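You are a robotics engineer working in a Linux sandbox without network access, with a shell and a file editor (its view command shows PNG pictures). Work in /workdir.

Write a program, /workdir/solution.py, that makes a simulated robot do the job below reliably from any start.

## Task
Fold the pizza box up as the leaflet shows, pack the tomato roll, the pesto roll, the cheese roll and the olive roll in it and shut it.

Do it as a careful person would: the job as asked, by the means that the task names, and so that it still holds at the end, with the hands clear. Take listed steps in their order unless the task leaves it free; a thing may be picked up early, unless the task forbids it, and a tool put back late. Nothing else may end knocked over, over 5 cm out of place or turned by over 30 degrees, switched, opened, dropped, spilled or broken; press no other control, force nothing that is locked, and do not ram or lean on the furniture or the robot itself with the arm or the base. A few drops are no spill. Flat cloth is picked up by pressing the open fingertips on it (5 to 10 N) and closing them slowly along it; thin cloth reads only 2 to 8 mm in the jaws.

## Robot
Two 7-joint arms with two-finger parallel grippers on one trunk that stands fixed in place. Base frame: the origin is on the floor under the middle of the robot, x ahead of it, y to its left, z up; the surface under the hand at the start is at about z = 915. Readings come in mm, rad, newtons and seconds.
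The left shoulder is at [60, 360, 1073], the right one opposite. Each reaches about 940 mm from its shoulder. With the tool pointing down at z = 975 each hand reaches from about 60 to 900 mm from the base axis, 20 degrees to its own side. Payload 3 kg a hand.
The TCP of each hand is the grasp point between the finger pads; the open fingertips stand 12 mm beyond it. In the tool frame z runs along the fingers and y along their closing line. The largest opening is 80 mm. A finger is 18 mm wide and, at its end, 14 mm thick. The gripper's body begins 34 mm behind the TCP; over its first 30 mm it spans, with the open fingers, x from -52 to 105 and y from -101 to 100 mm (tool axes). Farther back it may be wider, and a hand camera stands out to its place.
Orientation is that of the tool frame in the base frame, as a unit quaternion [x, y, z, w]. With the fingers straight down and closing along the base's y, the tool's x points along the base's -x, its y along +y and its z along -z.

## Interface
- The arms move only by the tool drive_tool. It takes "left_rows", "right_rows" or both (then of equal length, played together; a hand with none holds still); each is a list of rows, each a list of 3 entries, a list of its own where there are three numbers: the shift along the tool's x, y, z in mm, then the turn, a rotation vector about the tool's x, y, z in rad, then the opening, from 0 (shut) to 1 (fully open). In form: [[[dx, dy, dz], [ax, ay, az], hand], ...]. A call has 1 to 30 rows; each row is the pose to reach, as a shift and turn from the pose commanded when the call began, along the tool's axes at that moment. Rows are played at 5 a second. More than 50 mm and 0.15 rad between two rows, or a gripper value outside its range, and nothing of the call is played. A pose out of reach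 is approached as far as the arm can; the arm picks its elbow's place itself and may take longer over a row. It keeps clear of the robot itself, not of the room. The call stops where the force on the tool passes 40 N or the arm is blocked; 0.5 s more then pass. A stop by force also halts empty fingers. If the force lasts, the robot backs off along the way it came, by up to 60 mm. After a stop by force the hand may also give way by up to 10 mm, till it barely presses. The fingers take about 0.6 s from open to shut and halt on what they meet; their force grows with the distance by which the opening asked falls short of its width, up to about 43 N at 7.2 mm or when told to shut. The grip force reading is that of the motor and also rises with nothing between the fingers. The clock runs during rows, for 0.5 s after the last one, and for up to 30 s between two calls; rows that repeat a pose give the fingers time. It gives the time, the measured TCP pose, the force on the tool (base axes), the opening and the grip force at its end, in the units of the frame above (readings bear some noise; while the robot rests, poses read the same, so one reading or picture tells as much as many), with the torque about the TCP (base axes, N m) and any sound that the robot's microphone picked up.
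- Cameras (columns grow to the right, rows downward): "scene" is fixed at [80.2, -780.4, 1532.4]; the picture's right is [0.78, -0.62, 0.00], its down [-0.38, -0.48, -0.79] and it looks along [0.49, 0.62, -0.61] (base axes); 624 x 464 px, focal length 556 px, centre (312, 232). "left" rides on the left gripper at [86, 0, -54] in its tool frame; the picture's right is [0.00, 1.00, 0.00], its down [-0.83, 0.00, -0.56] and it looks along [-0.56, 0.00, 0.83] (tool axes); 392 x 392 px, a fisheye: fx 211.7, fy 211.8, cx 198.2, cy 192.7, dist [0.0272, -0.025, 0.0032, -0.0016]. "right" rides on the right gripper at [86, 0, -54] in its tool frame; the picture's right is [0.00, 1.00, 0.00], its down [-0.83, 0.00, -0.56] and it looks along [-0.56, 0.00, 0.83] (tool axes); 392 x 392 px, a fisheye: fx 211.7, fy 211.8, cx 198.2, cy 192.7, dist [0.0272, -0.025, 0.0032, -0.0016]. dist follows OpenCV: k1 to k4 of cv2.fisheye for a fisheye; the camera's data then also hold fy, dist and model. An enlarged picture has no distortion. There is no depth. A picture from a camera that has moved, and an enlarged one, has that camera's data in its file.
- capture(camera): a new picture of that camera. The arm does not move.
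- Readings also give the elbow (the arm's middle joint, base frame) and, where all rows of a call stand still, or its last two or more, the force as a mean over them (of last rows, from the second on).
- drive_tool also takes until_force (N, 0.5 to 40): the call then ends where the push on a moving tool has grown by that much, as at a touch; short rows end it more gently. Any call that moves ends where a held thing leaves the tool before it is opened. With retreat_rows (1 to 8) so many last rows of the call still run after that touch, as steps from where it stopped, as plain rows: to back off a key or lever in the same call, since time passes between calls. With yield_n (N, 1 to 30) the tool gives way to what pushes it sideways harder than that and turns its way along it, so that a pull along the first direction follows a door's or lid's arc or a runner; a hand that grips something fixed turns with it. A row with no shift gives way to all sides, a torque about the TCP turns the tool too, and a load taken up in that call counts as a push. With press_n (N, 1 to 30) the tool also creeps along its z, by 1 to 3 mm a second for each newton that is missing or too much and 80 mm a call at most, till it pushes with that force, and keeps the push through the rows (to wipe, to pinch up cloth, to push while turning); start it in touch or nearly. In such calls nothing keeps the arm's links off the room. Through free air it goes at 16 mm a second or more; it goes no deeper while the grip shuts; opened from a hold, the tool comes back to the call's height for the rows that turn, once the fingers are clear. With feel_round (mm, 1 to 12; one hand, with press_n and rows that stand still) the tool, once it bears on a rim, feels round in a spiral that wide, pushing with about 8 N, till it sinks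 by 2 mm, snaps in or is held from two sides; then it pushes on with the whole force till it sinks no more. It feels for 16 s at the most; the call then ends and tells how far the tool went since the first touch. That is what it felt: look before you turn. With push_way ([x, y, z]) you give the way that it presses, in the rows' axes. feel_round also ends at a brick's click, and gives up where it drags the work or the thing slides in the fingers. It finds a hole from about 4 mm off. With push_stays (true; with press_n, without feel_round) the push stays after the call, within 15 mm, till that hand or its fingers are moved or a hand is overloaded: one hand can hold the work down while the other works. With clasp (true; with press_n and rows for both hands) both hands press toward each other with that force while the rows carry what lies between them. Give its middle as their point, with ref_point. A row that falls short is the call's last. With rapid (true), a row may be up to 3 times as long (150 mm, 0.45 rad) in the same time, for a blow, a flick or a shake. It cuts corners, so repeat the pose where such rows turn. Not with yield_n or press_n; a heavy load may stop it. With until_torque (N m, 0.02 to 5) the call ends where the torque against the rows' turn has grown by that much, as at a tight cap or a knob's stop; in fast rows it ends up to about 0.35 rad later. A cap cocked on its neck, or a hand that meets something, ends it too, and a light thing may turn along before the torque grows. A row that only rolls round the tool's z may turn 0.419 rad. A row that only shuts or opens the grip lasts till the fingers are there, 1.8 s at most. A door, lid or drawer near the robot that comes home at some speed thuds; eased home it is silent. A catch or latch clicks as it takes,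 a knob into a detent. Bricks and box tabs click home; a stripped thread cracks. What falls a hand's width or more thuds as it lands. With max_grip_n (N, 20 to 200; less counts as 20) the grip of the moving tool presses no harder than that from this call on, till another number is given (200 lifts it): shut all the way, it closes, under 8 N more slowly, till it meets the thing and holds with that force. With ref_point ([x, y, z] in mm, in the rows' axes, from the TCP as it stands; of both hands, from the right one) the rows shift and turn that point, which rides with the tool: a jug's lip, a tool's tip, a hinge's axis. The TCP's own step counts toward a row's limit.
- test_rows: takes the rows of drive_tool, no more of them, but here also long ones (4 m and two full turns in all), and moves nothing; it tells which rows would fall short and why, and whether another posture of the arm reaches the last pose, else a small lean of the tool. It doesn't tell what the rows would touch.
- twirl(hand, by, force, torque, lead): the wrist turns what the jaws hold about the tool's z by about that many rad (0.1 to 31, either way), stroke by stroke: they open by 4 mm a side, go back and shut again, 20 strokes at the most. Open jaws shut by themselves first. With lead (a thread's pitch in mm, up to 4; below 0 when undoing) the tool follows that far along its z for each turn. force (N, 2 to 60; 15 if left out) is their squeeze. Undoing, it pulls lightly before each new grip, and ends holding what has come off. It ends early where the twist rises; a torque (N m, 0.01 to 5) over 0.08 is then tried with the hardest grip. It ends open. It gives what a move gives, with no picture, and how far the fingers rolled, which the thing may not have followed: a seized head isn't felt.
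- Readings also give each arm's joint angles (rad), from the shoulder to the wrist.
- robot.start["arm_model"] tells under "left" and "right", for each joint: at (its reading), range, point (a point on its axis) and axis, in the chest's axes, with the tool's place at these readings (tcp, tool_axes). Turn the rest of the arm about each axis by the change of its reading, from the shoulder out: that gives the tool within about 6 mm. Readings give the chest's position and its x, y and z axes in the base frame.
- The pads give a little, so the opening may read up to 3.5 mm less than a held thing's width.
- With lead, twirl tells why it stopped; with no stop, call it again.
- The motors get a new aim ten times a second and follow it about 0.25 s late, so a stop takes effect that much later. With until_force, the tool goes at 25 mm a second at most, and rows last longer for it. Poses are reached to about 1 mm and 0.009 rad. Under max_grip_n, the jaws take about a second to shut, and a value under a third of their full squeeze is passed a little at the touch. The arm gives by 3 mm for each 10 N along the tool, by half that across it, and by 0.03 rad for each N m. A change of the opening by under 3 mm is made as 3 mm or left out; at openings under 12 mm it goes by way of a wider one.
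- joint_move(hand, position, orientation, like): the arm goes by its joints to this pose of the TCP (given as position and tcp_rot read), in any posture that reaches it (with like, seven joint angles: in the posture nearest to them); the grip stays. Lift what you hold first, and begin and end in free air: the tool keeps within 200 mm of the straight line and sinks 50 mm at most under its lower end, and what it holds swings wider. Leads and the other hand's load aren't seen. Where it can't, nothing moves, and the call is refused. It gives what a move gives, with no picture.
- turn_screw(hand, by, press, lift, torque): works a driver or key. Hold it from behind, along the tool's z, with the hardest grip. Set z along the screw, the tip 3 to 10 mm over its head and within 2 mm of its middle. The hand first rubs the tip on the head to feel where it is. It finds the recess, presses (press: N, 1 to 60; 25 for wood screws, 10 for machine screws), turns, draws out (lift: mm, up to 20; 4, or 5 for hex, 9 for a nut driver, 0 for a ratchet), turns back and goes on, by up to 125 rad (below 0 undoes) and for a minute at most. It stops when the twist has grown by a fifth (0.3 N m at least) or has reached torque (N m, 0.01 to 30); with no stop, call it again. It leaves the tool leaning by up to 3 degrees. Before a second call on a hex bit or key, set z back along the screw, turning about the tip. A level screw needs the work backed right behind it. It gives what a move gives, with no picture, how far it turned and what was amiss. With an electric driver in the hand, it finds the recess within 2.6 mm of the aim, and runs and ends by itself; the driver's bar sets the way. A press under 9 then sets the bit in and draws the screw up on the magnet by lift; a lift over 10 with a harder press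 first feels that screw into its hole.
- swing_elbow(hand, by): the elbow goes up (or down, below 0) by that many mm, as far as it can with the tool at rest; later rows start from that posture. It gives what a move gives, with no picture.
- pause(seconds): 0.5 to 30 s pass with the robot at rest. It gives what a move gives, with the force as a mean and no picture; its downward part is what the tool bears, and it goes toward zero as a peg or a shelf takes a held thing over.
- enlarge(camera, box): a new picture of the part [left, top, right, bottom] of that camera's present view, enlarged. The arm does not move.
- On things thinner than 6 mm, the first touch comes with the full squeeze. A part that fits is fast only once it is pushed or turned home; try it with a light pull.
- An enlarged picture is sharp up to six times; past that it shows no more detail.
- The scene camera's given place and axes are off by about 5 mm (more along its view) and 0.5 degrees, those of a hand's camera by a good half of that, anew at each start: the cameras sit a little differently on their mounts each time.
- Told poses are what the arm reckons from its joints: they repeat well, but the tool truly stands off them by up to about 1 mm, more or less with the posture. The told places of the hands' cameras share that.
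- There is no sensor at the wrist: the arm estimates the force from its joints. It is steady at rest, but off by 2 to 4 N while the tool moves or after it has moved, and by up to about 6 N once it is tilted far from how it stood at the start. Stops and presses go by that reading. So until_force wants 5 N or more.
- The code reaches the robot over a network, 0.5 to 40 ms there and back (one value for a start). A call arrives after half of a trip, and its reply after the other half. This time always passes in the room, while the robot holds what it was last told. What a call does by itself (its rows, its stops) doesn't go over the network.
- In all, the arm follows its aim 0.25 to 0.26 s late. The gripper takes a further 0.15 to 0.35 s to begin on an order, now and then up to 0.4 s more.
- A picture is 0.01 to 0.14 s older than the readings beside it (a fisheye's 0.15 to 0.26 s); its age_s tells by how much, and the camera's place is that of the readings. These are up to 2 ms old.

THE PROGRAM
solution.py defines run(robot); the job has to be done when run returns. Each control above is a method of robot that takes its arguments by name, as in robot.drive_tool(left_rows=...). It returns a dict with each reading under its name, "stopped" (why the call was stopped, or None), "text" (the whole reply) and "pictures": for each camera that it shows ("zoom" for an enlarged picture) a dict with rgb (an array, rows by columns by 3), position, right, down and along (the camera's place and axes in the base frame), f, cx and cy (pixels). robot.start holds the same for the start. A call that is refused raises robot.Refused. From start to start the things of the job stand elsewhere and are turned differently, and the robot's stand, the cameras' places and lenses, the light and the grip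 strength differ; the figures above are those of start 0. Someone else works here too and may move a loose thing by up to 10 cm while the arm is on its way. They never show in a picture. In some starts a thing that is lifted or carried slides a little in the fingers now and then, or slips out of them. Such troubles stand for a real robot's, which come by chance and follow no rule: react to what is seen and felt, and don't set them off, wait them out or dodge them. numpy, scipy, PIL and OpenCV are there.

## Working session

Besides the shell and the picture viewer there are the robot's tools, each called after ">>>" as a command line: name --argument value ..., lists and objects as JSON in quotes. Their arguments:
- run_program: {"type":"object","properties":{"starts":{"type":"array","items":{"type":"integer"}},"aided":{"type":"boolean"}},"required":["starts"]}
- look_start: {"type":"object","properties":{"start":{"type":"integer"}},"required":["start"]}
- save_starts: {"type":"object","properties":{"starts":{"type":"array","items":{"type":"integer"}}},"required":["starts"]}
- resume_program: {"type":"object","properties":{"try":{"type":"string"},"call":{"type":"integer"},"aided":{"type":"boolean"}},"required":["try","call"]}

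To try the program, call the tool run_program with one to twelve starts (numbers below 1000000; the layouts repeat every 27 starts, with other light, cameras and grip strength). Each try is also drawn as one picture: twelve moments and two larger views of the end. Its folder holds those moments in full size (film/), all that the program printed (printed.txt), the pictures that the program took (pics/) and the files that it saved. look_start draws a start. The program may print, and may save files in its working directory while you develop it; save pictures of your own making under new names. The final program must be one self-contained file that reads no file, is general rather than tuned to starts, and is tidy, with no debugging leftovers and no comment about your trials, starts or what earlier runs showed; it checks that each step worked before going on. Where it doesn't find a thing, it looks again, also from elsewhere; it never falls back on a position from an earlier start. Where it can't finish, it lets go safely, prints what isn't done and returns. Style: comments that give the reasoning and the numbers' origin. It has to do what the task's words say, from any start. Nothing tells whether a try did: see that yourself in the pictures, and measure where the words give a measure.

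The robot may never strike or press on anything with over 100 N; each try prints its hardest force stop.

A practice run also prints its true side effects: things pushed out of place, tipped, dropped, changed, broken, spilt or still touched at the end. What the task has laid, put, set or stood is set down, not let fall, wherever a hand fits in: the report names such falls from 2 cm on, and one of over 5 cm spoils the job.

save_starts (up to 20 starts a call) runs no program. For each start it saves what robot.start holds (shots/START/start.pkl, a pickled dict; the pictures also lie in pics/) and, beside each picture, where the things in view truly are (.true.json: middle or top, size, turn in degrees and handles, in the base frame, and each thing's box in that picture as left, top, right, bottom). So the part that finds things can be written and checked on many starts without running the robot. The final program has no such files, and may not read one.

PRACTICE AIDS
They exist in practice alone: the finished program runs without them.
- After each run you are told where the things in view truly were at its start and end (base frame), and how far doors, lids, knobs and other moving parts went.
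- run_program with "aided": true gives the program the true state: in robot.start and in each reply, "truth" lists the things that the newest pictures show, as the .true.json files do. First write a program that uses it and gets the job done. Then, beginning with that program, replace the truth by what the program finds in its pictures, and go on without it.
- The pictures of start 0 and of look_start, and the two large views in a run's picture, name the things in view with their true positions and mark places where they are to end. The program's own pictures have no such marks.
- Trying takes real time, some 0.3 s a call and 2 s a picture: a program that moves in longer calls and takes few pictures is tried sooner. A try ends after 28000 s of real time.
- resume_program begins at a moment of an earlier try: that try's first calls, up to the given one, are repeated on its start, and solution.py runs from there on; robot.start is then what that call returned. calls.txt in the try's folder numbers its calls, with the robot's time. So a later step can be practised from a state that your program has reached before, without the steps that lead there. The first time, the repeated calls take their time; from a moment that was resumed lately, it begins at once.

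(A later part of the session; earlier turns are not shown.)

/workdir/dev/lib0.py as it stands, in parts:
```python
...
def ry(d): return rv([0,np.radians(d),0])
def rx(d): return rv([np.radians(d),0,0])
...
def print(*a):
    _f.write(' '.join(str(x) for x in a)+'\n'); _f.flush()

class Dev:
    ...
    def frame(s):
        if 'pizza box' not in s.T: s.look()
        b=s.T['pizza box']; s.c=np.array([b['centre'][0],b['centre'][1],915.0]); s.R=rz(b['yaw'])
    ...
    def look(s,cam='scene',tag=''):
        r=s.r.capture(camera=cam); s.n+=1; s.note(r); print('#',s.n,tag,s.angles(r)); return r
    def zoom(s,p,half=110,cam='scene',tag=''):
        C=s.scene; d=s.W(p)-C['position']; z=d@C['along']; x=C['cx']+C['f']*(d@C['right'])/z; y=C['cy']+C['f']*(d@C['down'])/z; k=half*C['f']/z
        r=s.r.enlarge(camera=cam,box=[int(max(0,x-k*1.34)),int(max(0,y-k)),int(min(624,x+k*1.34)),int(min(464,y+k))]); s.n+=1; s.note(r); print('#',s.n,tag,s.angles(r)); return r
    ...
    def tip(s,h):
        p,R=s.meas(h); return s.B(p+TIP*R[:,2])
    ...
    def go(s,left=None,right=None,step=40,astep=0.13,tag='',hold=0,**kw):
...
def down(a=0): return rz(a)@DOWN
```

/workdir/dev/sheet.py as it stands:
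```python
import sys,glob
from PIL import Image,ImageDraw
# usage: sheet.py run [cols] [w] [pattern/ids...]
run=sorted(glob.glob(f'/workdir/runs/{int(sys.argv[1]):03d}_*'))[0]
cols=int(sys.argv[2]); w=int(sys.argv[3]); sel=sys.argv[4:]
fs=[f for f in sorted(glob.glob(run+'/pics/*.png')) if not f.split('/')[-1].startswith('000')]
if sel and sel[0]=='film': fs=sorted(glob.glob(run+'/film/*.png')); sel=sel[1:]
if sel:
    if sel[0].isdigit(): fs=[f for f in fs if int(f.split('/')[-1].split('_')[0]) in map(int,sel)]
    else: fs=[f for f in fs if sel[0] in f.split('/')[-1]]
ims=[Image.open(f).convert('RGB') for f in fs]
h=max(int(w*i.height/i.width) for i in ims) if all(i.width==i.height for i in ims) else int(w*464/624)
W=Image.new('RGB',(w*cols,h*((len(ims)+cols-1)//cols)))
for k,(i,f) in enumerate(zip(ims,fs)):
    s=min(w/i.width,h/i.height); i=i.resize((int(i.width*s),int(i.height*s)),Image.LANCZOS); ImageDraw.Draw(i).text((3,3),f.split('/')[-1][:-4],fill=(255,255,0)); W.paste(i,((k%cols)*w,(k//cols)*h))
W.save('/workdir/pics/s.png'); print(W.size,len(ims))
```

>>> run_program --starts '[0]' --aided true

```text
start 0: the program ran to its end; ended at 31 s after 30 calls; force stops 0; side effects: none; picture: runs/007_start0/film.png
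truly, at the start (base frame, mm): pizza box middle [628.0, -220.0, 916.0], turned 174.0 degrees; tomato roll middle [637.0, 67.0, 929.0], turned -88.0 degrees; pizza box inside top [627.0, -221.0, 918.0], turned 174.0 degrees; pesto roll middle [634.0, 151.0, 929.0], turned -18.0 degrees; cheese roll middle [553.0, 64.0, 929.0], turned 52.0 degrees; olive roll middle [550.0, 147.0, 929.0], turned 122.0 degrees; pizza box right back ear middle [505.0, -322.0, 916.0], turned to 0.0 degrees (shut 90.0, open 0.0); pizza box right side middle [518.0, -207.0, 916.0], turned to 0.0 degrees (shut 90.0, open 0.0); pizza box back wall middle [615.0, -335.0, 916.0], turned to -0.0 degrees (shut 90.0, open 0.0); pizza box right lid wing middle [502.0, -437.0, 916.0], turned to 0.0 degrees (shut 90.0, open 0.0); pizza box lid middle [603.0, -444.0, 916.0], turned to 0.0 degrees (shut 90.0, open 0.0); pizza box right front ear middle [531.0, -91.0, 916.0], turned to -0.0 degrees (shut 90.0, open 0.0); pizza box left back ear middle [725.0, -346.0, 916.0], turned to 0.0 degrees (shut 90.0, open 0.0); pizza box front wall middle [640.0, -104.0, 916.0], turned to -0.0 degrees (shut 90.0, open 0.0); pizza box left side middle [738.0, -232.0, 916.0], turned to 0.0 degrees (shut 90.0, open 0.0); kitchen scale tare button middle [726.0, 277.0, 934.0], slid to -0.0 (shut 0.0, open 2.0)
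truly, at the end (base frame, mm): pizza box middle [639.0, -219.0, 916.0], turned 174.0 degrees; tomato roll middle [637.0, 67.0, 929.0], turned -88.0 degrees; pizza box inside top [639.0, -221.0, 918.0], turned 174.0 degrees; pesto roll middle [634.0, 151.0, 929.0], turned -18.0 degrees; cheese roll middle [553.0, 64.0, 929.0], turned 52.0 degrees; olive roll middle [550.0, 147.0, 929.0], turned 122.0 degrees; pizza box right side middle [529.0, -207.0, 917.0], turned to 0.2 degrees (shut 90.0, open 0.0); pizza box right back ear middle [516.0, -321.0, 917.0], turned to 0.4 degrees (shut 90.0, open 0.0); pizza box right front ear middle [542.0, -90.0, 917.0], turned to 0.2 degrees (shut 90.0, open 0.0); pizza box back wall middle [626.0, -334.0, 916.0], turned to -0.0 degrees (shut 90.0, open 0.0); pizza box front wall middle [651.0, -104.0, 917.0], turned to 0.1 degrees (shut 90.0, open 0.0); pizza box wall top middle [654.0, -77.0, 917.0], turned to -0.0 degrees (shut 90.0, open 0.0); pizza box inner wall middle [657.0, -50.0, 917.0], turned to -0.0 degrees (shut 90.0, open 0.0); pizza box left side middle [749.0, -231.0, 917.0], turned to 0.2 degrees (shut 90.0, open 0.0); dishwasher heat dry button middle [448.0, -317.0, 803.0], slid to -0.0 (shut 0.0, open 2.0); pizza box right lid wing middle [514.0, -436.0, 917.0], turned to 0.0 degrees (shut 90.0, open 0.0)
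truly, parts that move: pizza box right back ear turns from 90 (shut) to 0 (open) degrees: 0 at the start, 0 to 0.4 on the way, 0.4 at the end; pizza box right side turns from 90 (shut) to 0 (open) degrees: 0 at the start, 0 to 8.7 on the way, 0.2 at the end; pizza box back wall turns from 90 (shut) to 0 (open) degrees: -0 at the start, -0 to -0 on the way, -0 at the end; pizza box right lid wing turns from 90 (shut) to 0 (open) degrees: 0 at the start, 0 to 0 on the way, 0 at the end; pizza box lid turns from 90 (shut) to 0 (open) degrees: 0 at the start, 0 to 0 on the way, 0 at the end; pizza box right front ear turns from 90 (shut) to 0 (open) degrees: -0 at the start, -0 to 0.2 on the way, 0.2 at the end; pizza box left back ear turns from 90 (shut) to 0 (open) degrees: 0 at the start, 0 to 0.3 on the way, 0.3 at the end; pizza box front wall turns from 90 (shut) to 0 (open) degrees: -0 at the start, -0 to 0.3 on the way, 0.1 at the end
```

```bash
cd /workdir; cat runs/007*/log.txt | cut -c1-260; python3 dev/sheet.py 7 5 320 zoom
```

```text
# 1 over t 3.0 R tip [ 0.   0.2 99.9] err [-0.   0.2 -0.1] F [-0.3  0.6  0.5] w 3.8 g 0.1  
# 2  t 4.1 R tip [-0.  -0.1  6.3] err [-0.1 -0.1  0.3] F [-0.8  0.2  1. ] w 3.8 g 0.0  
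# 3  t 5.6 R tip [-0.4  0.1  3.2] err [-0.4  0.1  6.2] F [ 3.3  2.4 12.9] w 3.8 g 0.0  
# 4 drag t 7.7 R tip [12.8  0.3  3.3] err [-2.2  0.2  6.3] F [-5.1  1.4 10.5] w 3.5 g 0.0  
# 5   | box [618.0, -218.0, 916.0] 174.0 tilt 0
# 6 drag t 9.8 R tip [ 0.7 -1.   3.1] err [ 0.7 -1.   6.1] F [ 5.1  0.9 11.6] w 4.5 g 1.9  
# 7  t 11.4 R tip [-0.1 -0.1 39.7] err [-0.1 -0.1 -0.3] F [ 0.5  0.5 -1. ] w 3.8 g 0.1  
# 8   | box [626.0, -218.0, 916.0] 174.0 tilt 0
# 9 over t 12.5 R tip [101.7   0.1  31.9] err [ 1.3  0.1 -0.1] F [-1.   0.3  0.3] w 78.4 g 0.0  
# 10  t 13.2 R tip [100.9   0.1   5.9] err [ 0.4  0.1 -0.1] F [-0.1  0.3 -0.1] w 78.4 g 0.0  
# 11  t 14.9 R tip [101.1   0.1   1.7] err [0.6 0.1 6.7] F [ 4.7  3.4 16.5] w 78.1 g 0.0  
# 12 close 74 t 16.4 R tip [99.7 -0.   1.8] err [ 1.3 -0.   6.8] F [ 9.   4.  16.9] w 74.2 g 0.5  
# 13   | box [626.0, -218.0, 916.0] 174.0 tilt 0
# 14 close 70 t 17.8 R tip [97.3 -0.3  1.7] err [ 0.9 -0.3  6.6] F [ 6.9  2.3 15. ] w 71.0 g 3.5  
# 15   | box [627.0, -218.0, 916.0] 174.0 tilt 0
# 16 close 66 t 19.1 R tip [95.3 -1.2  1.8] err [ 0.8 -1.2  6.7] F [ 7.   1.  15.4] w 67.5 g 6.4  
# 17   | box [631.0, -218.0, 916.0] 174.0 tilt 0
# 18 5 66 t 20.9 R tip [94.  -1.   5.7] err [-0.1 -1.   5.6] F [ 4.2  0.3 10.8] w 66.9 g 3.8  
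# 19  R_side=9 | box [632.0, -218.0, 916.0] 174.0 tilt 0
# 20 10 63 t 22.4 R tip [92.2 -0.8  9. ] err [ 0.2 -0.8  5. ] F [ 5.1  0.9 10.5] w 62.4 g 0.1  
# 21   | box [637.0, -219.0, 916.0] 174.0 tilt 0
# 22 16 60 t 24.1 R tip [89.2 -0.9 13.4] err [-0.4 -0.9  5.1] F [ 4.7  0.8 10.8] w 58.6 g 0.0  
# 23   | box [638.0, -219.0, 916.0] 174.0 tilt 0
# 24 24 57 t 26.1 R tip [85.9 -1.1 18.9] err [-0.2 -1.1  5.2] F [ 4.   1.9 12.5] w 58.6 g 0.0  
# 25   | box [639.0, -219.0, 916.0] 173.0 tilt 0
# 26 32 54 t 28.0 R tip [81.8 -0.9 23.2] err [-0.2 -0.9  5. ] F [ 5.8  2.4 11.9] w 53.4 g 0.0  
# 27   | box [638.0, -219.0, 916.0] 174.0 tilt 0
# 28 open t 29.6 R tip [87.7 -0.8 28. ] err [-1.1 -0.8  3.6] F [-0.7  0.6  7.8] w 70.1 g 0.0  
# 29 up t 31.3 R tip [93.3 -0.4 72.1] err [ 0.1 -0.4 -0. ] F [1.3 1.  0.1] w 80.0 g 0.0  
# 30   | box [639.0, -219.0, 916.0] 174.0 tilt 0
(1600, 474) 9
```

View /workdir/pics/s.png

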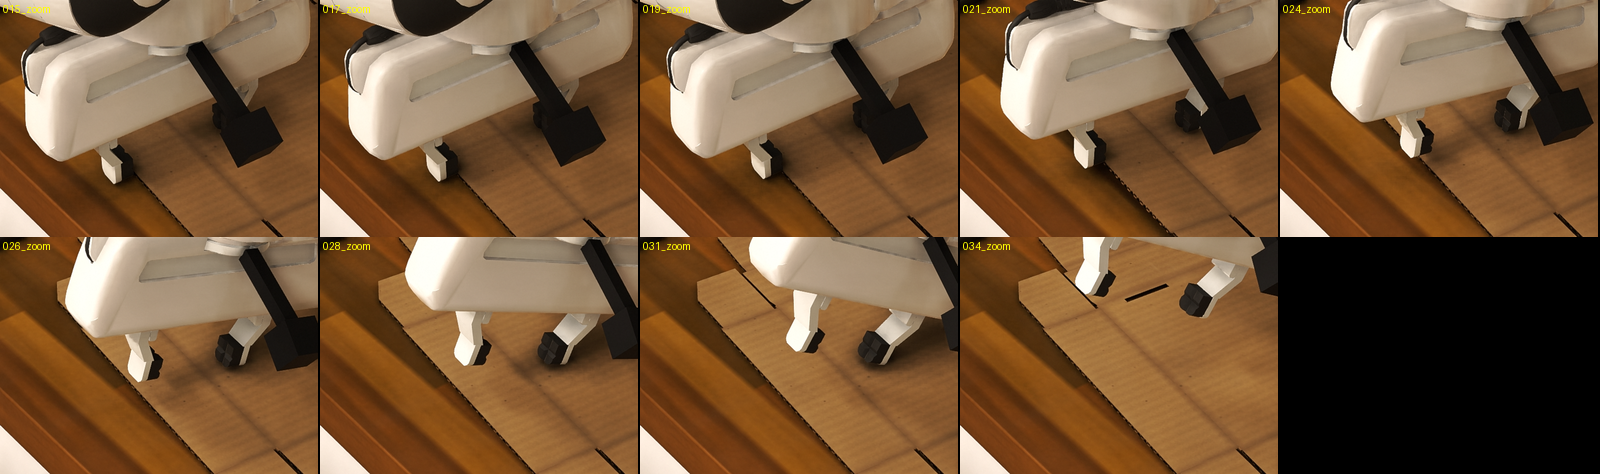

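```bash
cd /workdir; cat > dev/e6.py <<'EOF'
def run(robot):
    d=Dev(robot); d.scene=robot.start['pictures']['scene']
    H=rx(14)@ry(14)@down(0)
    D=down(90)
    d.go(right=[([170,50,150],D,0.5)],left=[([0,-60,100],H,0)],tag='over')
    d.go(left=[([0,-60,15],H)])
    d.go(left=[([0,-60,-2],H)],until_force=6,step=2)
    d.go(left=[(d.tip('left'),H)],press_n=20,push_stays=True,hold=8)
    # far side, pad of the outer finger, fingers wide
    def arc(a,R=47.0,s=-1,w=80):
        a=np.radians(a)
        return ([s*(86.5+R*np.cos(a)+1.5*np.sin(a)+9),50,max(0.3,1.5+R*np.sin(a)-1.2-14*max(0,np.sin(a)-.7)/.3)],down(0),0)
    d.go(right=[([-60,60,100],down(0),0),([-150,50,60],down(0)),([-150,50,6],down(0))])
    d.go(right=[([-150,50,0.3],down(0))],step=2)
    d.go(right=[arc(0)],step=2)
    d.go(right=[arc(a) for a in range(0,31,3)],step=4)
    d.zoom([-100,0,0],100)
    d.go(right=[arc(a) for a in range(30,61,3)],step=4)
    d.zoom([-100,0,0],100)
    p=d.tip('right')
    d.go(right=[(p+[-30,0,0],down())],step=3)
    d.zoom([-100,0,0],100,tag='released')
    d.go(right=[arc(a) for a in range(50,91,4)],step=3)
    d.zoom([-100,0,0],100)
    p=d.tip('right')
    for o in (0,15,28):
        if o:
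            d.go(right=[(p+[o,0,0],down())],step=5)
            d.zoom([-100,0,0],100)
        d.go(right=[(p+[-35,0,0],down())],step=5)
        d.zoom([-100,0,0],100,tag='released')
    robot.pause(seconds=20)
    d.look()
EOF
cat dev/lib0.py dev/e6.py > solution.py
```

```text
(no output)
```

>>> run_program --starts '[0]' --aided true

```text
start 0: the program ran to its end; ended at 62 s after 27 calls; force stops 0; side effects: pizza box is still touched; picture: runs/008_start0/film.png
truly, at the start (base frame, mm): pizza box middle [628.0, -220.0, 916.0], turned 174.0 degrees; tomato roll middle [637.0, 67.0, 929.0], turned -88.0 degrees; pizza box inside top [627.0, -221.0, 918.0], turned 174.0 degrees; pesto roll middle [634.0, 151.0, 929.0], turned -18.0 degrees; cheese roll middle [553.0, 64.0, 929.0], turned 52.0 degrees; olive roll middle [550.0, 147.0, 929.0], turned 122.0 degrees; pizza box right back ear middle [505.0, -322.0, 916.0], turned to 0.0 degrees (shut 90.0, open 0.0); pizza box right side middle [518.0, -207.0, 916.0], turned to 0.0 degrees (shut 90.0, open 0.0); pizza box back wall middle [615.0, -335.0, 916.0], turned to -0.0 degrees (shut 90.0, open 0.0); pizza box right lid wing middle [502.0, -437.0, 916.0], turned to 0.0 degrees (shut 90.0, open 0.0); pizza box lid middle [603.0, -444.0, 916.0], turned to 0.0 degrees (shut 90.0, open 0.0); pizza box right front ear middle [531.0, -91.0, 916.0], turned to -0.0 degrees (shut 90.0, open 0.0); pizza box left back ear middle [725.0, -346.0, 916.0], turned to 0.0 degrees (shut 90.0, open 0.0); pizza box front wall middle [640.0, -104.0, 916.0], turned to -0.0 degrees (shut 90.0, open 0.0); pizza box left side middle [738.0, -232.0, 916.0], turned to 0.0 degrees (shut 90.0, open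 0.0); kitchen scale tare button middle [726.0, 277.0, 934.0], slid to -0.0 (shut 0.0, open 2.0)
truly, at the end (base frame, mm): pizza box middle [629.0, -224.0, 916.0], turned 173.0 degrees; tomato roll middle [637.0, 67.0, 929.0], turned -88.0 degrees; pizza box inside top [629.0, -225.0, 918.0], turned 173.0 degrees; pesto roll middle [634.0, 151.0, 929.0], turned -18.0 degrees; cheese roll middle [553.0, 64.0, 929.0], turned 52.0 degrees; olive roll middle [550.0, 147.0, 929.0], turned 122.0 degrees; pizza box front wall middle [644.0, -109.0, 916.0], turned to 0.0 degrees (shut 90.0, open 0.0); pizza box left side middle [739.0, -238.0, 916.0], turned to 0.0 degrees (shut 90.0, open 0.0); pizza box wall top middle [647.0, -82.0, 917.0], turned to -0.0 degrees (shut 90.0, open 0.0); pizza box left back ear middle [725.0, -352.0, 917.0], turned to 0.0 degrees (shut 90.0, open 0.0); pizza box inner wall middle [651.0, -55.0, 917.0], turned to -0.0 degrees (shut 90.0, open 0.0); pizza box right front ear middle [534.0, -93.0, 917.0], turned to 0.0 degrees (shut 90.0, open 0.0); pizza box right side middle [520.0, -210.0, 917.0], turned to 0.0 degrees (shut 90.0, open 0.0); pizza box left front ear middle [754.0, -121.0, 917.0], turned to 0.0 degrees (shut 90.0, open 0.0); pizza box back wall middle [615.0, -339.0, 916.0], turned to 0.0 degrees (shut 90.0, open 0.0); pizza box left lid wing middle [701.0, -464.0, 917.0], turned to 0.0 degrees (shut 90.0, open 0.0)
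truly, parts that move: pizza box right back ear turns from 90 (shut) to 0 (open) degrees: 0 at the start, 0 to 0 on the way, 0 at the end; pizza box right side turns from 90 (shut) to 0 (open) degrees: 0 at the start, 0 to 0 on the way, 0 at the end; pizza box back wall turns from 90 (shut) to 0 (open) degrees: -0 at the start, -0 to -0 on the way, 0 at the end; pizza box right lid wing turns from 90 (shut) to 0 (open) degrees: 0 at the start, 0 to 0 on the way, 0 at the end; pizza box lid turns from 90 (shut) to 0 (open) degrees: 0 at the start, 0 to 0 on the way, 0 at the end; pizza box right front ear turns from 90 (shut) to 0 (open) degrees: -0 at the start, -0 to -0 on the way, 0 at the end; pizza box left back ear turns from 90 (shut) to 0 (open) degrees: 0 at the start, 0 to 0 on the way, 0 at the end; pizza box front wall turns from 90 (shut) to 0 (open) degrees: -0 at the start, -0 to -0 on the way, 0 at the end
```

```bash
cd /workdir; cat runs/008*/log.txt | cut -c1-260; python3 dev/sheet.py 8 5 320 zoom
```

```text
# 1 over t 3.1 L tip [ -0.1 -60.5 100.5] err [-0.1 -0.4  0.5] F [-1.9  0.   1.6] w 0.0 g 32.8 R tip [170.5  50.  150.1] err [ 0.5 -0.   0.1] F [-0.1  1.2  1. ] w 40.0 g 0.1  
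# 2  t 4.3 L tip [ -0.6 -60.8  15.4] err [-0.5 -0.8  0.4] F [ 0.  -0.1  1.6] w 0.0 g 33.1  
# 3  t 6.2 L tip [ -0.2 -60.5   8.6] err [0. 0. 0.] F [-1.   0.2  3.2] w 0.0 g 33.1 stopped in row 7 (left hand): the force on the tool changed by as much as was asked; the c 
# 4  t 8.5 L tip [ -3.5 -57.5   6.3] err [0. 0. 0.] F [ 3.1 -3.7 18.5] w 0.0 g 33.5  
# 5  t 12.6 R tip [-149.5   50.8    7.6] err [0.5 0.8 1.6] F [-0.2  1.3 -0.1] w 0.0 g 33.1  
# 6  t 13.8 R tip [-149.4   51.2    0.8] err [0.6 1.2 0.5] F [-0.1  0.9  0.4] w 0.0 g 33.4  
# 7  t 15.1 R tip [-144.5   52.3    1.9] err [-2.   2.3  1.6] F [-6.   1.5 -0.4] w 0.0 g 33.6  
# 8  t 17.8 R tip [-136.8   50.6   24.8] err [0.1 0.6 1. ] F [-0.9  1.1 -1.1] w 0.0 g 33.0  
# 9   | box [629.0, -224.0, 916.0] 173.0 tilt 0
# 10  t 20.5 R tip [-120.    50.6   34. ] err [0.2 0.6 0.7] F [-1.   0.3  0.8] w 0.0 g 33.4  
# 11   | box [629.0, -224.0, 916.0] 173.0 tilt 0
# 12  t 23.1 R tip [-149.2   52.1   34.9] err [0.9 1.5 0.9] F [ 0.2  1.3 -0.6] w 0.0 g 33.5  
# 13 released  | box [629.0, -224.0, 916.0] 173.0 tilt 0
# 14  t 28.4 R tip [-96.4  51.1  34. ] err [0.6 1.1 0.7] F [-0.7  0.4 -0.3] w 0.0 g 32.9  
# 15   | box [629.0, -224.0, 916.0] 173.0 tilt 0
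# 16  t 30.4 R tip [-131.4   52.2   34.6] err [-0.   1.   0.6] F [ 0.7 -0.1  1. ] w 0.0 g 33.0  
# 17 released  | box [629.0, -224.0, 916.0] 173.0 tilt 0
# 18  t 32.9 R tip [-80.8  52.   34.7] err [0.6 0.9 0.7] F [-0.9  0.   1.2] w 0.0 g 33.2  
# 19   | box [629.0, -224.0, 916.0] 173.0 tilt 0
# 20  t 35.4 R tip [-130.8   51.7   34.8] err [0.5 0.6 0.8] F [ 1.4  1.1 -0.2] w 0.0 g 32.9  
# 21 released  | box [629.0, -224.0, 916.0] 173.0 tilt 0
# 22  t 38.6 R tip [-68.2  51.9  35. ] err [0.2 0.7 1. ] F [-1.1  0.2  0.3] w 0.0 g 33.3  
# 23   | box [629.0, -224.0, 916.0] 173.0 tilt 0
# 24  t 41.7 R tip [-131.1   52.5   34.6] err [0.3 1.4 0.6] F [0.9 0.5 0. ] w 0.0 g 33.2  
# 25 released  | box [629.0, -224.0, 916.0] 173.0 tilt 0
# 26   | box [629.0, -224.0, 916.0] 173.0 tilt 0
(1600, 474) 9
```

View /workdir/pics/s.png

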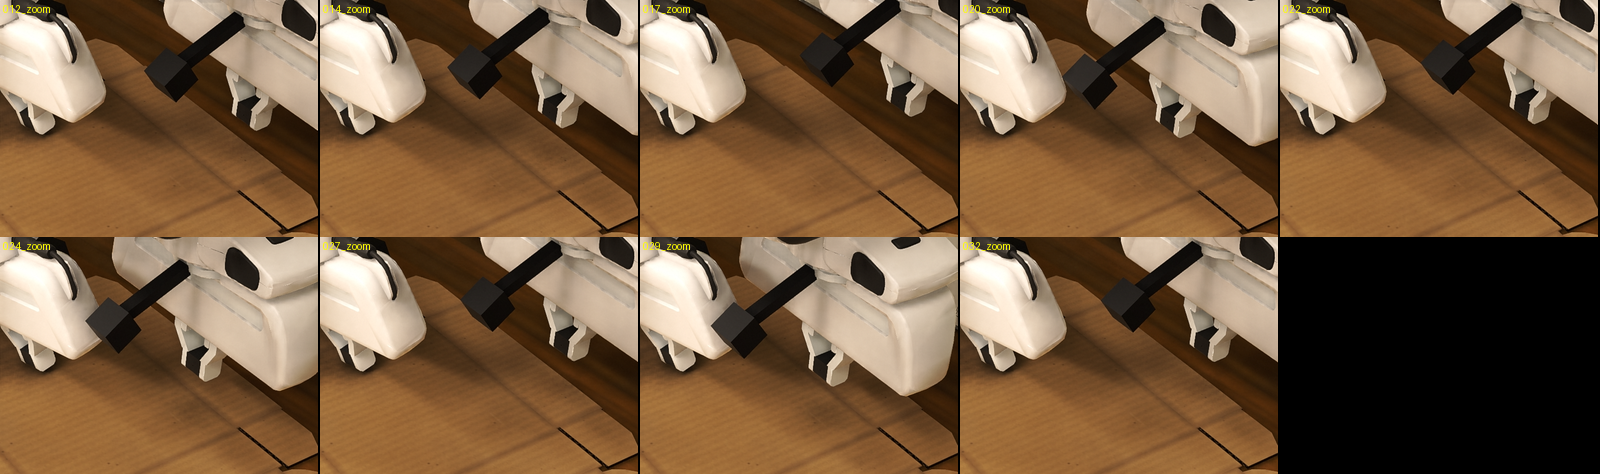

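```bash
cd /workdir; cat > dev/e7.py <<'EOF'
def run(robot):
    d=Dev(robot); d.scene=robot.start['pictures']['scene']
    H=rx(14)@ry(14)@down(0)
    d.go(right=[([170,40,150],down(90),0.)],left=[([-5,-60,100],H,0)],tag='over')
    d.go(left=[([-5,-60,15],H)])
    d.go(left=[([-5,-60,-2],H)],until_force=6,step=2)
    d.go(left=[(d.tip('left'),H)],press_n=25,push_stays=True,hold=8)
    def trial(name,R,off,w,dl=2.5,amax=24):
        # off: tool-frame offset from the tip centre to the corner that meets the edge
        d.look(); d.frame()
        def P(u,z): return (np.array([u,45,z])-R@np.array(off,float),R,w)
        d.go(right=[P(142,40),P(142,5)],tag=name)
        d.go(right=[P(142,-2)],step=3)
        d.go(right=[P(135-dl,-2)],step=2,tag='at edge')
        d.zoom([135,45,5],25)
        for a0,a1 in((0,9),(9,amax)):
            d.go(right=[P(86.5+(48.5-dl)*np.cos(a),48.5*np.sin(a)-1) for a in np.radians(np.arange(a0+3,a1+1,3))],step=4)
            d.zoom([135,45,10],25)
        d.go(right=[P(150,20),P(150,50)],step=10)
    trial('backing',down(90),[0,-15,0],0)
    trial('side',down(0),[-9,0,0],0)
    trial('side lean in 20',ry(-20)@down(0),[-7.5,0,-0.5],0)
    d.look()
EOF
python3 -c "
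exec(open('dev/lib0.py').read().replace('log.txt','/tmp/log.txt'))
import builtins; builtins.print(down(90)@[0,1,0],down(0)@[1,0,0])"
cat dev/lib0.py dev/e7.py > solution.py
```

```text
[ 1. -0.  0.] [1. 0. 0.]
```

>>> run_program --starts '[0]' --aided true

```text
start 0: the program ran to its end; ended at 33 s after 35 calls; force stops 1, the hardest at 40 N; side effects: pizza box is still touched; picture: runs/009_start0/film.png
truly, at the start (base frame, mm): pizza box middle [628.0, -220.0, 916.0], turned 174.0 degrees; tomato roll middle [637.0, 67.0, 929.0], turned -88.0 degrees; pizza box inside top [627.0, -221.0, 918.0], turned 174.0 degrees; pesto roll middle [634.0, 151.0, 929.0], turned -18.0 degrees; cheese roll middle [553.0, 64.0, 929.0], turned 52.0 degrees; olive roll middle [550.0, 147.0, 929.0], turned 122.0 degrees; pizza box right back ear middle [505.0, -322.0, 916.0], turned to 0.0 degrees (shut 90.0, open 0.0); pizza box right side middle [518.0, -207.0, 916.0], turned to 0.0 degrees (shut 90.0, open 0.0); pizza box back wall middle [615.0, -335.0, 916.0], turned to -0.0 degrees (shut 90.0, open 0.0); pizza box right lid wing middle [502.0, -437.0, 916.0], turned to 0.0 degrees (shut 90.0, open 0.0); pizza box lid middle [603.0, -444.0, 916.0], turned to 0.0 degrees (shut 90.0, open 0.0); pizza box right front ear middle [531.0, -91.0, 916.0], turned to -0.0 degrees (shut 90.0, open 0.0); pizza box left back ear middle [725.0, -346.0, 916.0], turned to 0.0 degrees (shut 90.0, open 0.0); pizza box front wall middle [640.0, -104.0, 916.0], turned to -0.0 degrees (shut 90.0, open 0.0); pizza box left side middle [738.0, -232.0, 916.0], turned to 0.0 degrees (shut 90.0, open 0.0); kitchen scale tare button middle [726.0, 277.0, 934.0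], slid to -0.0 (shut 0.0, open 2.0)
truly, at the end (base frame, mm): pizza box middle [631.0, -223.0, 916.0], turned 174.0 degrees; tomato roll middle [637.0, 67.0, 929.0], turned -88.0 degrees; pizza box inside top [631.0, -225.0, 918.0], turned 174.0 degrees; pesto roll middle [634.0, 151.0, 929.0], turned -18.0 degrees; cheese roll middle [553.0, 64.0, 929.0], turned 52.0 degrees; olive roll middle [550.0, 147.0, 929.0], turned 122.0 degrees; pizza box front wall middle [644.0, -108.0, 917.0], turned to 0.5 degrees (shut 90.0, open 0.0); pizza box wall top middle [647.0, -81.0, 917.0], turned to -0.0 degrees (shut 90.0, open 0.0); pizza box inner wall middle [650.0, -54.0, 917.0], turned to -0.0 degrees (shut 90.0, open 0.0); pizza box left front ear middle [754.0, -118.0, 917.0], turned to 0.4 degrees (shut 90.0, open 0.0); pizza box left side middle [741.0, -235.0, 917.0], turned to 0.1 degrees (shut 90.0, open 0.0); pizza box right front ear middle [534.0, -95.0, 917.0], turned to 0.2 degrees (shut 90.0, open 0.0); pizza box right side middle [521.0, -211.0, 917.0], turned to 0.9 degrees (shut 90.0, open 0.0); pizza box right back ear middle [509.0, -326.0, 917.0], turned to 0.0 degrees (shut 90.0, open 0.0); pizza box back wall middle [619.0, -338.0, 916.0], turned to 0.0 degrees (shut 90.0, open 0.0); pizza box left back ear middle [729.0, -350.0, 917.0], turned to 0.0 degrees (shut 90.0, open 0.0)
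truly, parts that move: pizza box right back ear turns from 90 (shut) to 0 (open) degrees: 0 at the start, 0 to 0 on the way, 0 at the end; pizza box right side turns from 90 (shut) to 0 (open) degrees: 0 at the start, 0 to 3.8 on the way, 0.9 at the end; pizza box back wall turns from 90 (shut) to 0 (open) degrees: -0 at the start, -0.7 to -0 on the way, 0 at the end; pizza box right lid wing turns from 90 (shut) to 0 (open) degrees: 0 at the start, 0 to 0 on the way, 0 at the end; pizza box lid turns from 90 (shut) to 0 (open) degrees: 0 at the start, 0 to 0 on the way, 0 at the end; pizza box right front ear turns from 90 (shut) to 0 (open) degrees: -0 at the start, -0 to 0.2 on the way, 0.2 at the end; pizza box left back ear turns from 90 (shut) to 0 (open) degrees: 0 at the start, 0 to 0 on the way, 0 at the end; pizza box front wall turns from 90 (shut) to 0 (open) degrees: -0 at the start, -0 to 0.5 on the way, 0.5 at the end
```

```bash
cd /workdir; cat runs/009*/log.txt | cut -c1-200; python3 dev/sheet.py 9 3 400 zoom
```

```text
# 1 over t 3.1 L tip [ -4.6 -60.5  99.8] err [ 0.4 -0.4 -0.2] F [-2.1 -0.   1.5] w 0.0 g 32.8 R tip [170.1  39.7 150.1] err [ 0.1 -0.3  0.1] F [-0.2  1.3  0.6] w 0.0 g 33.5  
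# 2  t 4.4 L tip [ -5.3 -60.9  14.7] err [-0.3 -0.9 -0.3] F [-1.1  0.4  0.6] w 0.0 g 33.1  
# 3  t 6.2 L tip [ -5.4 -60.7   8.7] err [0. 0. 0.] F [-1.8 -0.4  3.5] w 0.0 g 33.1 stopped in row 6 (left hand): the force on the tool changed by as much as was asked; the c 
# 4  t 8.5 L tip [ -8.8 -57.5   6.1] err [0. 0. 0.] F [ 6.3 -6.7 23.5] w 0.0 g 33.1  
# 5   | box [630.0, -223.0, 916.0] 174.0 tilt 0
# 6 backing t 10.0 R tip [157.1  45.1   5.5] err [0.1 0.1 0.5] F [0.1 0.9 1.1] w 0.0 g 33.9  
# 7  t 11.1 R tip [157.4  45.6   0.1] err [0.4 0.6 2.1] F [0.1 2.2 5.2] w 0.0 g 33.1  
# 8 at edge t 12.3 R tip [154.4  45.2   0.4] err [0. 0. 0.] F [-1.4  0.9  0.4] w 6.1 g 0.1 stopped in row 4 (right hand): the force on the tool passed its limit at 40 N (the reading ['stops so far: 1,
# 9   | box [631.0, -223.0, 916.0] 173.0 tilt 0
# 10  t 13.6 R tip [147.2  45.5   5.4] err [ 0.2  0.5 -1.2] F [ 2.   1.6 -2.6] w 0.0 g 0.0  ['stops so far: 1, the hardest at 40 N']
# 11  R_side=4 back_wall=-1 | box [631.0, -223.0, 917.0] 174.0 tilt 0
# 12  t 15.1 R tip [143.7  44.9  18.6] err [ 0.2 -0.1 -0.1] F [-0.4 -0.  -1.2] w 0.0 g 0.0  ['stops so far: 1, the hardest at 40 N']
# 13  R_side=1 | box [631.0, -223.0, 917.0] 174.0 tilt 0
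# 14  t 16.9 R tip [165.3  45.1  49.4] err [ 0.3  0.  -0.6] F [-0.8  1.1 -0.9] w 0.0 g 0.2  ['stops so far: 1, the hardest at 40 N']
# 15  R_side=1 | box [631.0, -223.0, 917.0] 174.0 tilt 0
# 16 side t 19.6 R tip [154.1  45.   41.6] err [ 3.   0.  36.6] F [1.1 0.4 1.2] w 0.0 g 0.1  ['right hand out of reach, approached as far as the arm can: row 11 (row 11: the arm would meet the other a
# 17  t 20.7 R tip [154.5  45.1  34.4] err [ 3.4  0.1 36.4] F [0.2 1.1 1. ] w 0.0 g 0.1  ['stops so far: 1, the hardest at 40 N']
# 18 at edge t 22.3 R tip [149.8  43.9  34.4] err [ 8.2 -1.1 36.4] F [0.4 0.  0.3] w 0.0 g 0.0  ['right hand out of reach, approached as far as the arm can: row 5 (row 5: the arm would meet the other 
# 19  R_side=1 | box [631.0, -223.0, 917.0] 174.0 tilt 0
# 20  t 23.0 R tip [149.8  43.9  34.3] err [ 8.8 -1.1 27.7] F [0.3 0.  0.2] w 0.0 g 0.1  ['right hand out of reach, approached as far as the arm can: row 1 (row 1: the arm would meet the other arm; sh
# 21  R_side=1 | box [631.0, -223.0, 917.0] 174.0 tilt 0
# 22  t 23.9 R tip [149.8  43.9  34.3] err [12.2 -1.1 15.6] F [0.3 0.  0.2] w 0.0 g 0.0  ['right hand out of reach, approached as far as the arm can: row 2 (row 2: the arm would meet the other arm; sh
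# 23  R_side=1 | box [631.0, -223.0, 917.0] 174.0 tilt 0
# 24  t 25.7 R tip [170.   50.   66.2] err [11.   5.  16.2] F [ 0.5  1.8 -1.1] w 0.0 g 0.0  ['stops so far: 1, the hardest at 40 N']
# 25  R_side=1 | box [631.0, -223.0, 917.0] 174.0 tilt 0
# 26 side lean in 20 t 26.6 R tip [167.3  49.5  63. ] err [21.   4.  56.5] F [-0.   1.1 -0.1] w 0.0 g 0.1  ['right hand out of reach, approached as far as the arm can: row 2 (row 2: the arm would meet
# 27  t 27.7 R tip [166.7  48.7  61.9] err [20.3  3.3 62.4] F [0.4 1.  0.2] w 0.0 g 0.2  ['right hand out of reach, approached as far as the arm can: row 3 (row 3: the arm would meet the other arm; sh
# 28 at edge t 28.6 R tip [166.7  48.8  61.9] err [29.8  3.4 62.4] F [0.4 0.9 0.2] w 0.0 g 0.0  ['right hand out of reach, approached as far as the arm can: row 2 (row 2: the arm would meet the other 
# 29  R_side=1 | box [631.0, -223.0, 916.0] 174.0 tilt 0
# 30  t 29.8 R tip [167.6  49.9  70.5] err [31.3  4.5 62.4] F [ 0.3  1.1 -0.6] w 0.0 g 0.1  ['stops so far: 1, the hardest at 40 N']
# 31  R_side=1 | box [631.0, -223.0, 916.0] 174.0 tilt 0
# 32  t 31.3 R tip [168.2  49.9  79.4] err [35.3  4.4 59.2] F [-0.   0.3 -0.1] w 0.0 g 0.0  ['right hand out of reach, approached as far as the arm can: row 5 (row 5: the arm would meet the other arm;
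# 33  R_side=1 | box [631.0, -223.0, 916.0] 174.0 tilt 0
# 34  t 33.1 R tip [195.1  58.7 104.5] err [40.8 13.3 53. ] F [ 0.6  1.2 -0.9] w 0.0 g 0.1  ['stops so far: 1, the hardest at 40 N']
# 35  R_side=1 | box [631.0, -223.0, 916.0] 174.0 tilt 0
(1200, 891) 9
```

View /workdir/pics/s.png

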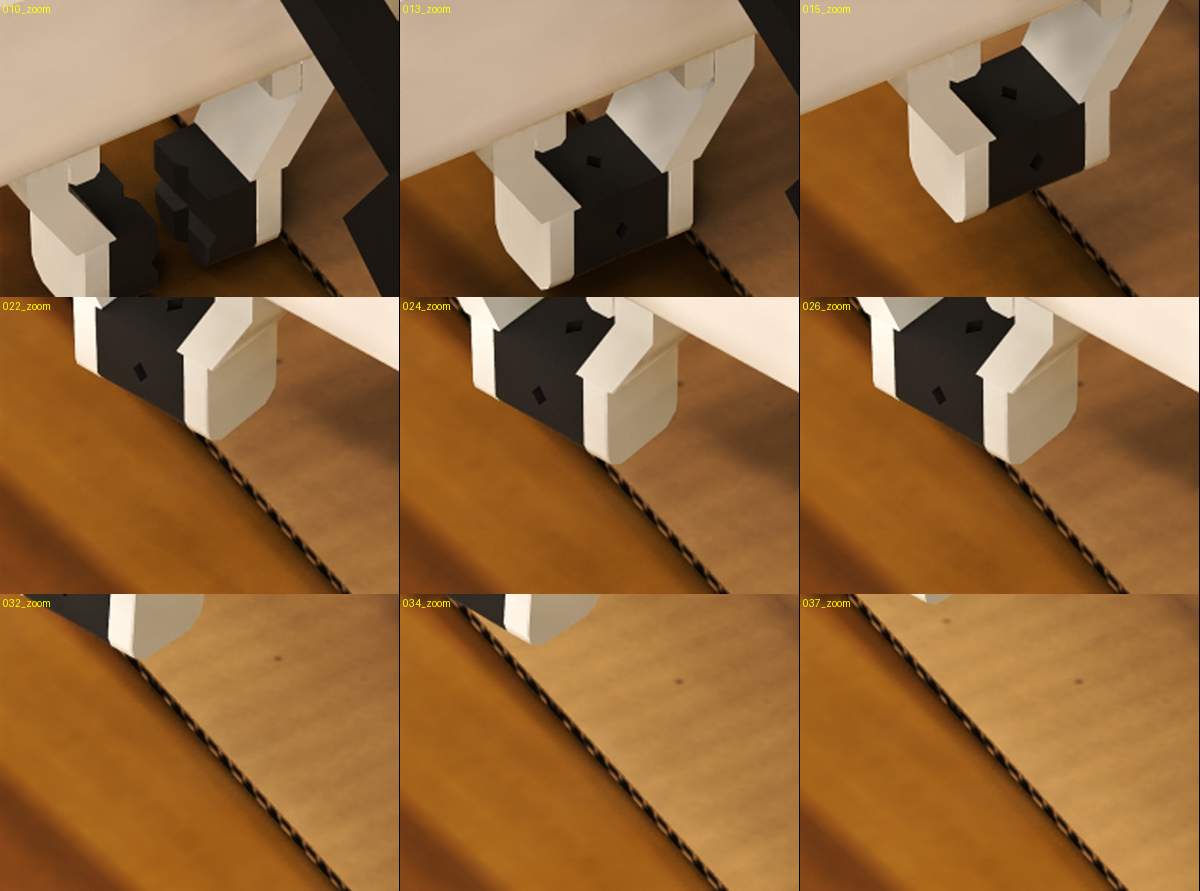

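```bash
cd /workdir
cat > dev/e8.py <<'EOF'
def run(robot):
    d=Dev(robot); d.scene=robot.start['pictures']['scene']
    def P(rA,phi,w,sink,s=1,v=0,t=15,wc=None):
        f=np.radians(phi); e=np.array([np.cos(f),np.sin(f)]); n=np.array([-np.sin(f),np.cos(f)])
        A=np.array([rA,3.0]); 
        if phi<0: A=A+[t,0]; c=A+e*w/2
        else: c=A+e*(w/2+t)
        return ([s*(86.5+c[0]),v,c[1]-sink],ry(-s*phi)@down(90),(wc or w)/80)
    for s,sink in((1,8),(-1,8)):
        d.look(); d.frame()
        rA=-8-15
        d.go(right=[P(rA,-2,60,-100,s)],tag='over')
        d.go(right=[P(rA,-2,60,-4,s)])
        d.go(right=[P(rA,-2,60,sink,s)],step=3)
        for w in (56,52,48):
            r=d.go(right=[P(rA,-2,60,sink,s,wc=w)],step=2,hold=2,tag=f'close {w}')
            if r['right_grip_force']>6: break
        wm=r['right_gripper_width']; rA=rA+(60-wm)/2
        d.zoom([s*110,0,20],60)
        d.go(right=[P(rA,phi,wm,sink,s,wc=w) for phi in (6,14,22,30)],astep=0.15,tag='roll')
        d.zoom([s*110,0,20],60)
        d.go(right=[P(rA,30,wm,sink,s,wc=70)],hold=3,tag=f'open')
        d.go(right=[P(rA,30,wm,-40,s,wc=70)],tag=f'up')
        d.zoom([s*110,0,20],60)
EOF
cat dev/lib0.py dev/e8.py > solution.py
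```

```text
(no output)
```

>>> run_program --starts '[0]' --aided true

```text
start 0: the program ran to its end; ended at 26 s after 25 calls; force stops 0; side effects: none; picture: runs/010_start0/film.png
truly, at the start (base frame, mm): pizza box middle [628.0, -220.0, 916.0], turned 174.0 degrees; tomato roll middle [637.0, 67.0, 929.0], turned -88.0 degrees; pizza box inside top [627.0, -221.0, 918.0], turned 174.0 degrees; pesto roll middle [634.0, 151.0, 929.0], turned -18.0 degrees; cheese roll middle [553.0, 64.0, 929.0], turned 52.0 degrees; olive roll middle [550.0, 147.0, 929.0], turned 122.0 degrees; pizza box right back ear middle [505.0, -322.0, 916.0], turned to 0.0 degrees (shut 90.0, open 0.0); pizza box right side middle [518.0, -207.0, 916.0], turned to 0.0 degrees (shut 90.0, open 0.0); pizza box back wall middle [615.0, -335.0, 916.0], turned to -0.0 degrees (shut 90.0, open 0.0); pizza box right lid wing middle [502.0, -437.0, 916.0], turned to 0.0 degrees (shut 90.0, open 0.0); pizza box lid middle [603.0, -444.0, 916.0], turned to 0.0 degrees (shut 90.0, open 0.0); pizza box right front ear middle [531.0, -91.0, 916.0], turned to -0.0 degrees (shut 90.0, open 0.0); pizza box left back ear middle [725.0, -346.0, 916.0], turned to 0.0 degrees (shut 90.0, open 0.0); pizza box front wall middle [640.0, -104.0, 916.0], turned to -0.0 degrees (shut 90.0, open 0.0); pizza box left side middle [738.0, -232.0, 916.0], turned to 0.0 degrees (shut 90.0, open 0.0); kitchen scale tare button middle [726.0, 277.0, 934.0], slid to -0.0 (shut 0.0, open 2.0)
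truly, at the end (base frame, mm): pizza box middle [626.0, -219.0, 916.0], turned 174.0 degrees; tomato roll middle [637.0, 67.0, 929.0], turned -88.0 degrees; pizza box inside top [626.0, -221.0, 918.0], turned 174.0 degrees; pesto roll middle [634.0, 151.0, 929.0], turned -18.0 degrees; cheese roll middle [553.0, 64.0, 929.0], turned 52.0 degrees; olive roll middle [550.0, 147.0, 929.0], turned 122.0 degrees; pizza box left side middle [736.0, -231.0, 917.0], turned to 0.9 degrees (shut 90.0, open 0.0); pizza box left back ear middle [724.0, -346.0, 917.0], turned to 0.2 degrees (shut 90.0, open 0.0); pizza box left front ear middle [749.0, -115.0, 917.0], turned to 0.0 degrees (shut 90.0, open 0.0); pizza box back wall middle [614.0, -335.0, 916.0], turned to 0.0 degrees (shut 90.0, open 0.0); pizza box front wall middle [639.0, -104.0, 917.0], turned to 0.1 degrees (shut 90.0, open 0.0); pizza box wall top middle [642.0, -77.0, 917.0], turned to 0.0 degrees (shut 90.0, open 0.0); pizza box inner wall middle [645.0, -50.0, 917.0], turned to -0.0 degrees (shut 90.0, open 0.0); pizza box leaflet middle [958.0, -269.0, 1048.0], turned -91.0 degrees; pizza box right side middle [516.0, -208.0, 917.0], turned to 0.2 degrees (shut 90.0, open 0.0); pizza box left lid wing middle [702.0, -458.0, 917.0], turned to 0.0 degrees (shut 90.0, open 0.0)
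truly, parts that move: pizza box right back ear turns from 90 (shut) to 0 (open) degrees: 0 at the start, 0 to 0.3 on the way, 0.3 at the end; pizza box right side turns from 90 (shut) to 0 (open) degrees: 0 at the start, 0 to 0.2 on the way, 0.2 at the end; pizza box back wall turns from 90 (shut) to 0 (open) degrees: -0 at the start, -0 to 0.1 on the way, 0 at the end; pizza box right lid wing turns from 90 (shut) to 0 (open) degrees: 0 at the start, 0 to 0 on the way, 0 at the end; pizza box lid turns from 90 (shut) to 0 (open) degrees: 0 at the start, 0 to 0 on the way, 0 at the end; pizza box right front ear turns from 90 (shut) to 0 (open) degrees: -0 at the start, -0 to -0 on the way, 0 at the end; pizza box left back ear turns from 90 (shut) to 0 (open) degrees: 0 at the start, 0 to 0.2 on the way, 0.2 at the end; pizza box front wall turns from 90 (shut) to 0 (open) degrees: -0 at the start, -0 to 0.1 on the way, 0.1 at the end
```

```bash
cd /workdir; cat runs/010*/log.txt | cut -c1-200; python3 dev/sheet.py 10 3 400 zoom
```

```text
# 1   | box [628.0, -220.0, 916.0] 174.0 tilt 0
# 2 over t 3.0 R tip [108.6   0.1 101.4] err [ 0.1  0.1 -0.5] F [-0.3  0.6  1.1] w 60.2 g 0.1  
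# 3  t 4.1 R tip [108.8   0.5   6.3] err [0.2 0.5 0.4] F [-0.9  0.3  1.1] w 60.2 g 0.0  
# 4  t 5.4 R tip [108.4   0.4   1.9] err [-0.1  0.5  8. ] F [ 5.5  3.3 19.5] w 59.8 g 0.0  
# 5 close 56 t 6.5 R tip [107.9  -0.    2.1] err [-0.5  0.   8.2] F [ 3.7  2.8 19.4] w 56.0 g 1.1  
# 6 close 52 t 8.0 R tip [108.6  -0.1   2.1] err [ 0.2 -0.1  8.2] F [ 6.3  3.7 19.1] w 53.8 g 8.0  
# 7   | box [627.0, -219.0, 916.0] 174.0 tilt 0
# 8 roll t 9.4 R tip [102.1  -0.4  21.1] err [-0.6 -0.4  5.3] F [ 4.1  3.4 13.1] w 50.9 g 0.0  
# 9   | box [628.0, -219.0, 916.0] 174.0 tilt 0
# 10 open t 12.0 R tip [101.4  -0.9  25.6] err [-1.2 -0.9  9.9] F [3.  1.6 7.2] w 69.4 g 0.0  
# 11 up t 12.9 R tip [103.3   0.8  63.3] err [ 0.4  0.8 -0.6] F [ 0.7  0.4 -0.4] w 69.8 g 0.2  
# 12   | box [636.0, -220.0, 916.0] 173.0 tilt 0
# 13   | box [636.0, -220.0, 916.0] 173.0 tilt 0
# 14 over t 14.6 R tip [-108.2    0.1  101.4] err [ 0.3  0.2 -0.5] F [ 0.4 -0.5  0.1] w 59.8 g 0.0  
# 15  t 15.9 R tip [-108.3    0.6    5.9] err [ 0.1  0.6 -0. ] F [-0.2  0.9 -0.5] w 59.8 g 0.1  
# 16  t 17.2 R tip [-108.6    0.     1.9] err [-0.1  0.   8. ] F [ 4.6  3.7 14.6] w 60.2 g 0.9  
# 17 close 56 t 18.7 R tip [-108.5   -0.2    1.9] err [-0.1 -0.2  8. ] F [ 4.5  3.1 14.3] w 56.3 g 0.7  
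# 18 close 52 t 20.1 R tip [-108.9   -0.4    2. ] err [-0.5 -0.3  8.1] F [ 2.6  2.2 14.4] w 53.1 g 3.3  
# 19 close 48 t 21.6 R tip [-109.2   -0.2    2. ] err [-0.8 -0.2  8.1] F [-0.5  0.5 13.3] w 48.3 g 0.5  
# 20  L_side=1 | box [635.0, -220.0, 916.0] 173.0 tilt 0
# 21 roll t 22.9 R tip [-103.7   -0.4   21. ] err [-0.4 -0.4  6.4] F [-2.5  1.3  9.5] w 47.4 g 0.0  
# 22  L_side=1 | box [635.0, -220.0, 916.0] 173.0 tilt 0
# 23 open t 25.5 R tip [-104.3   -0.8   26.5] err [-1.1 -0.8 11.9] F [-4.5 -0.1  7.9] w 69.1 g 0.1  
# 24 up t 26.4 R tip [-102.6    0.3   62. ] err [ 0.6  0.3 -0.6] F [-1.2 -0.6 -0.9] w 70.1 g 0.2  
# 25  L_side=1 | box [626.0, -219.0, 916.0] 174.0 tilt 0
(1200, 594) 6
```

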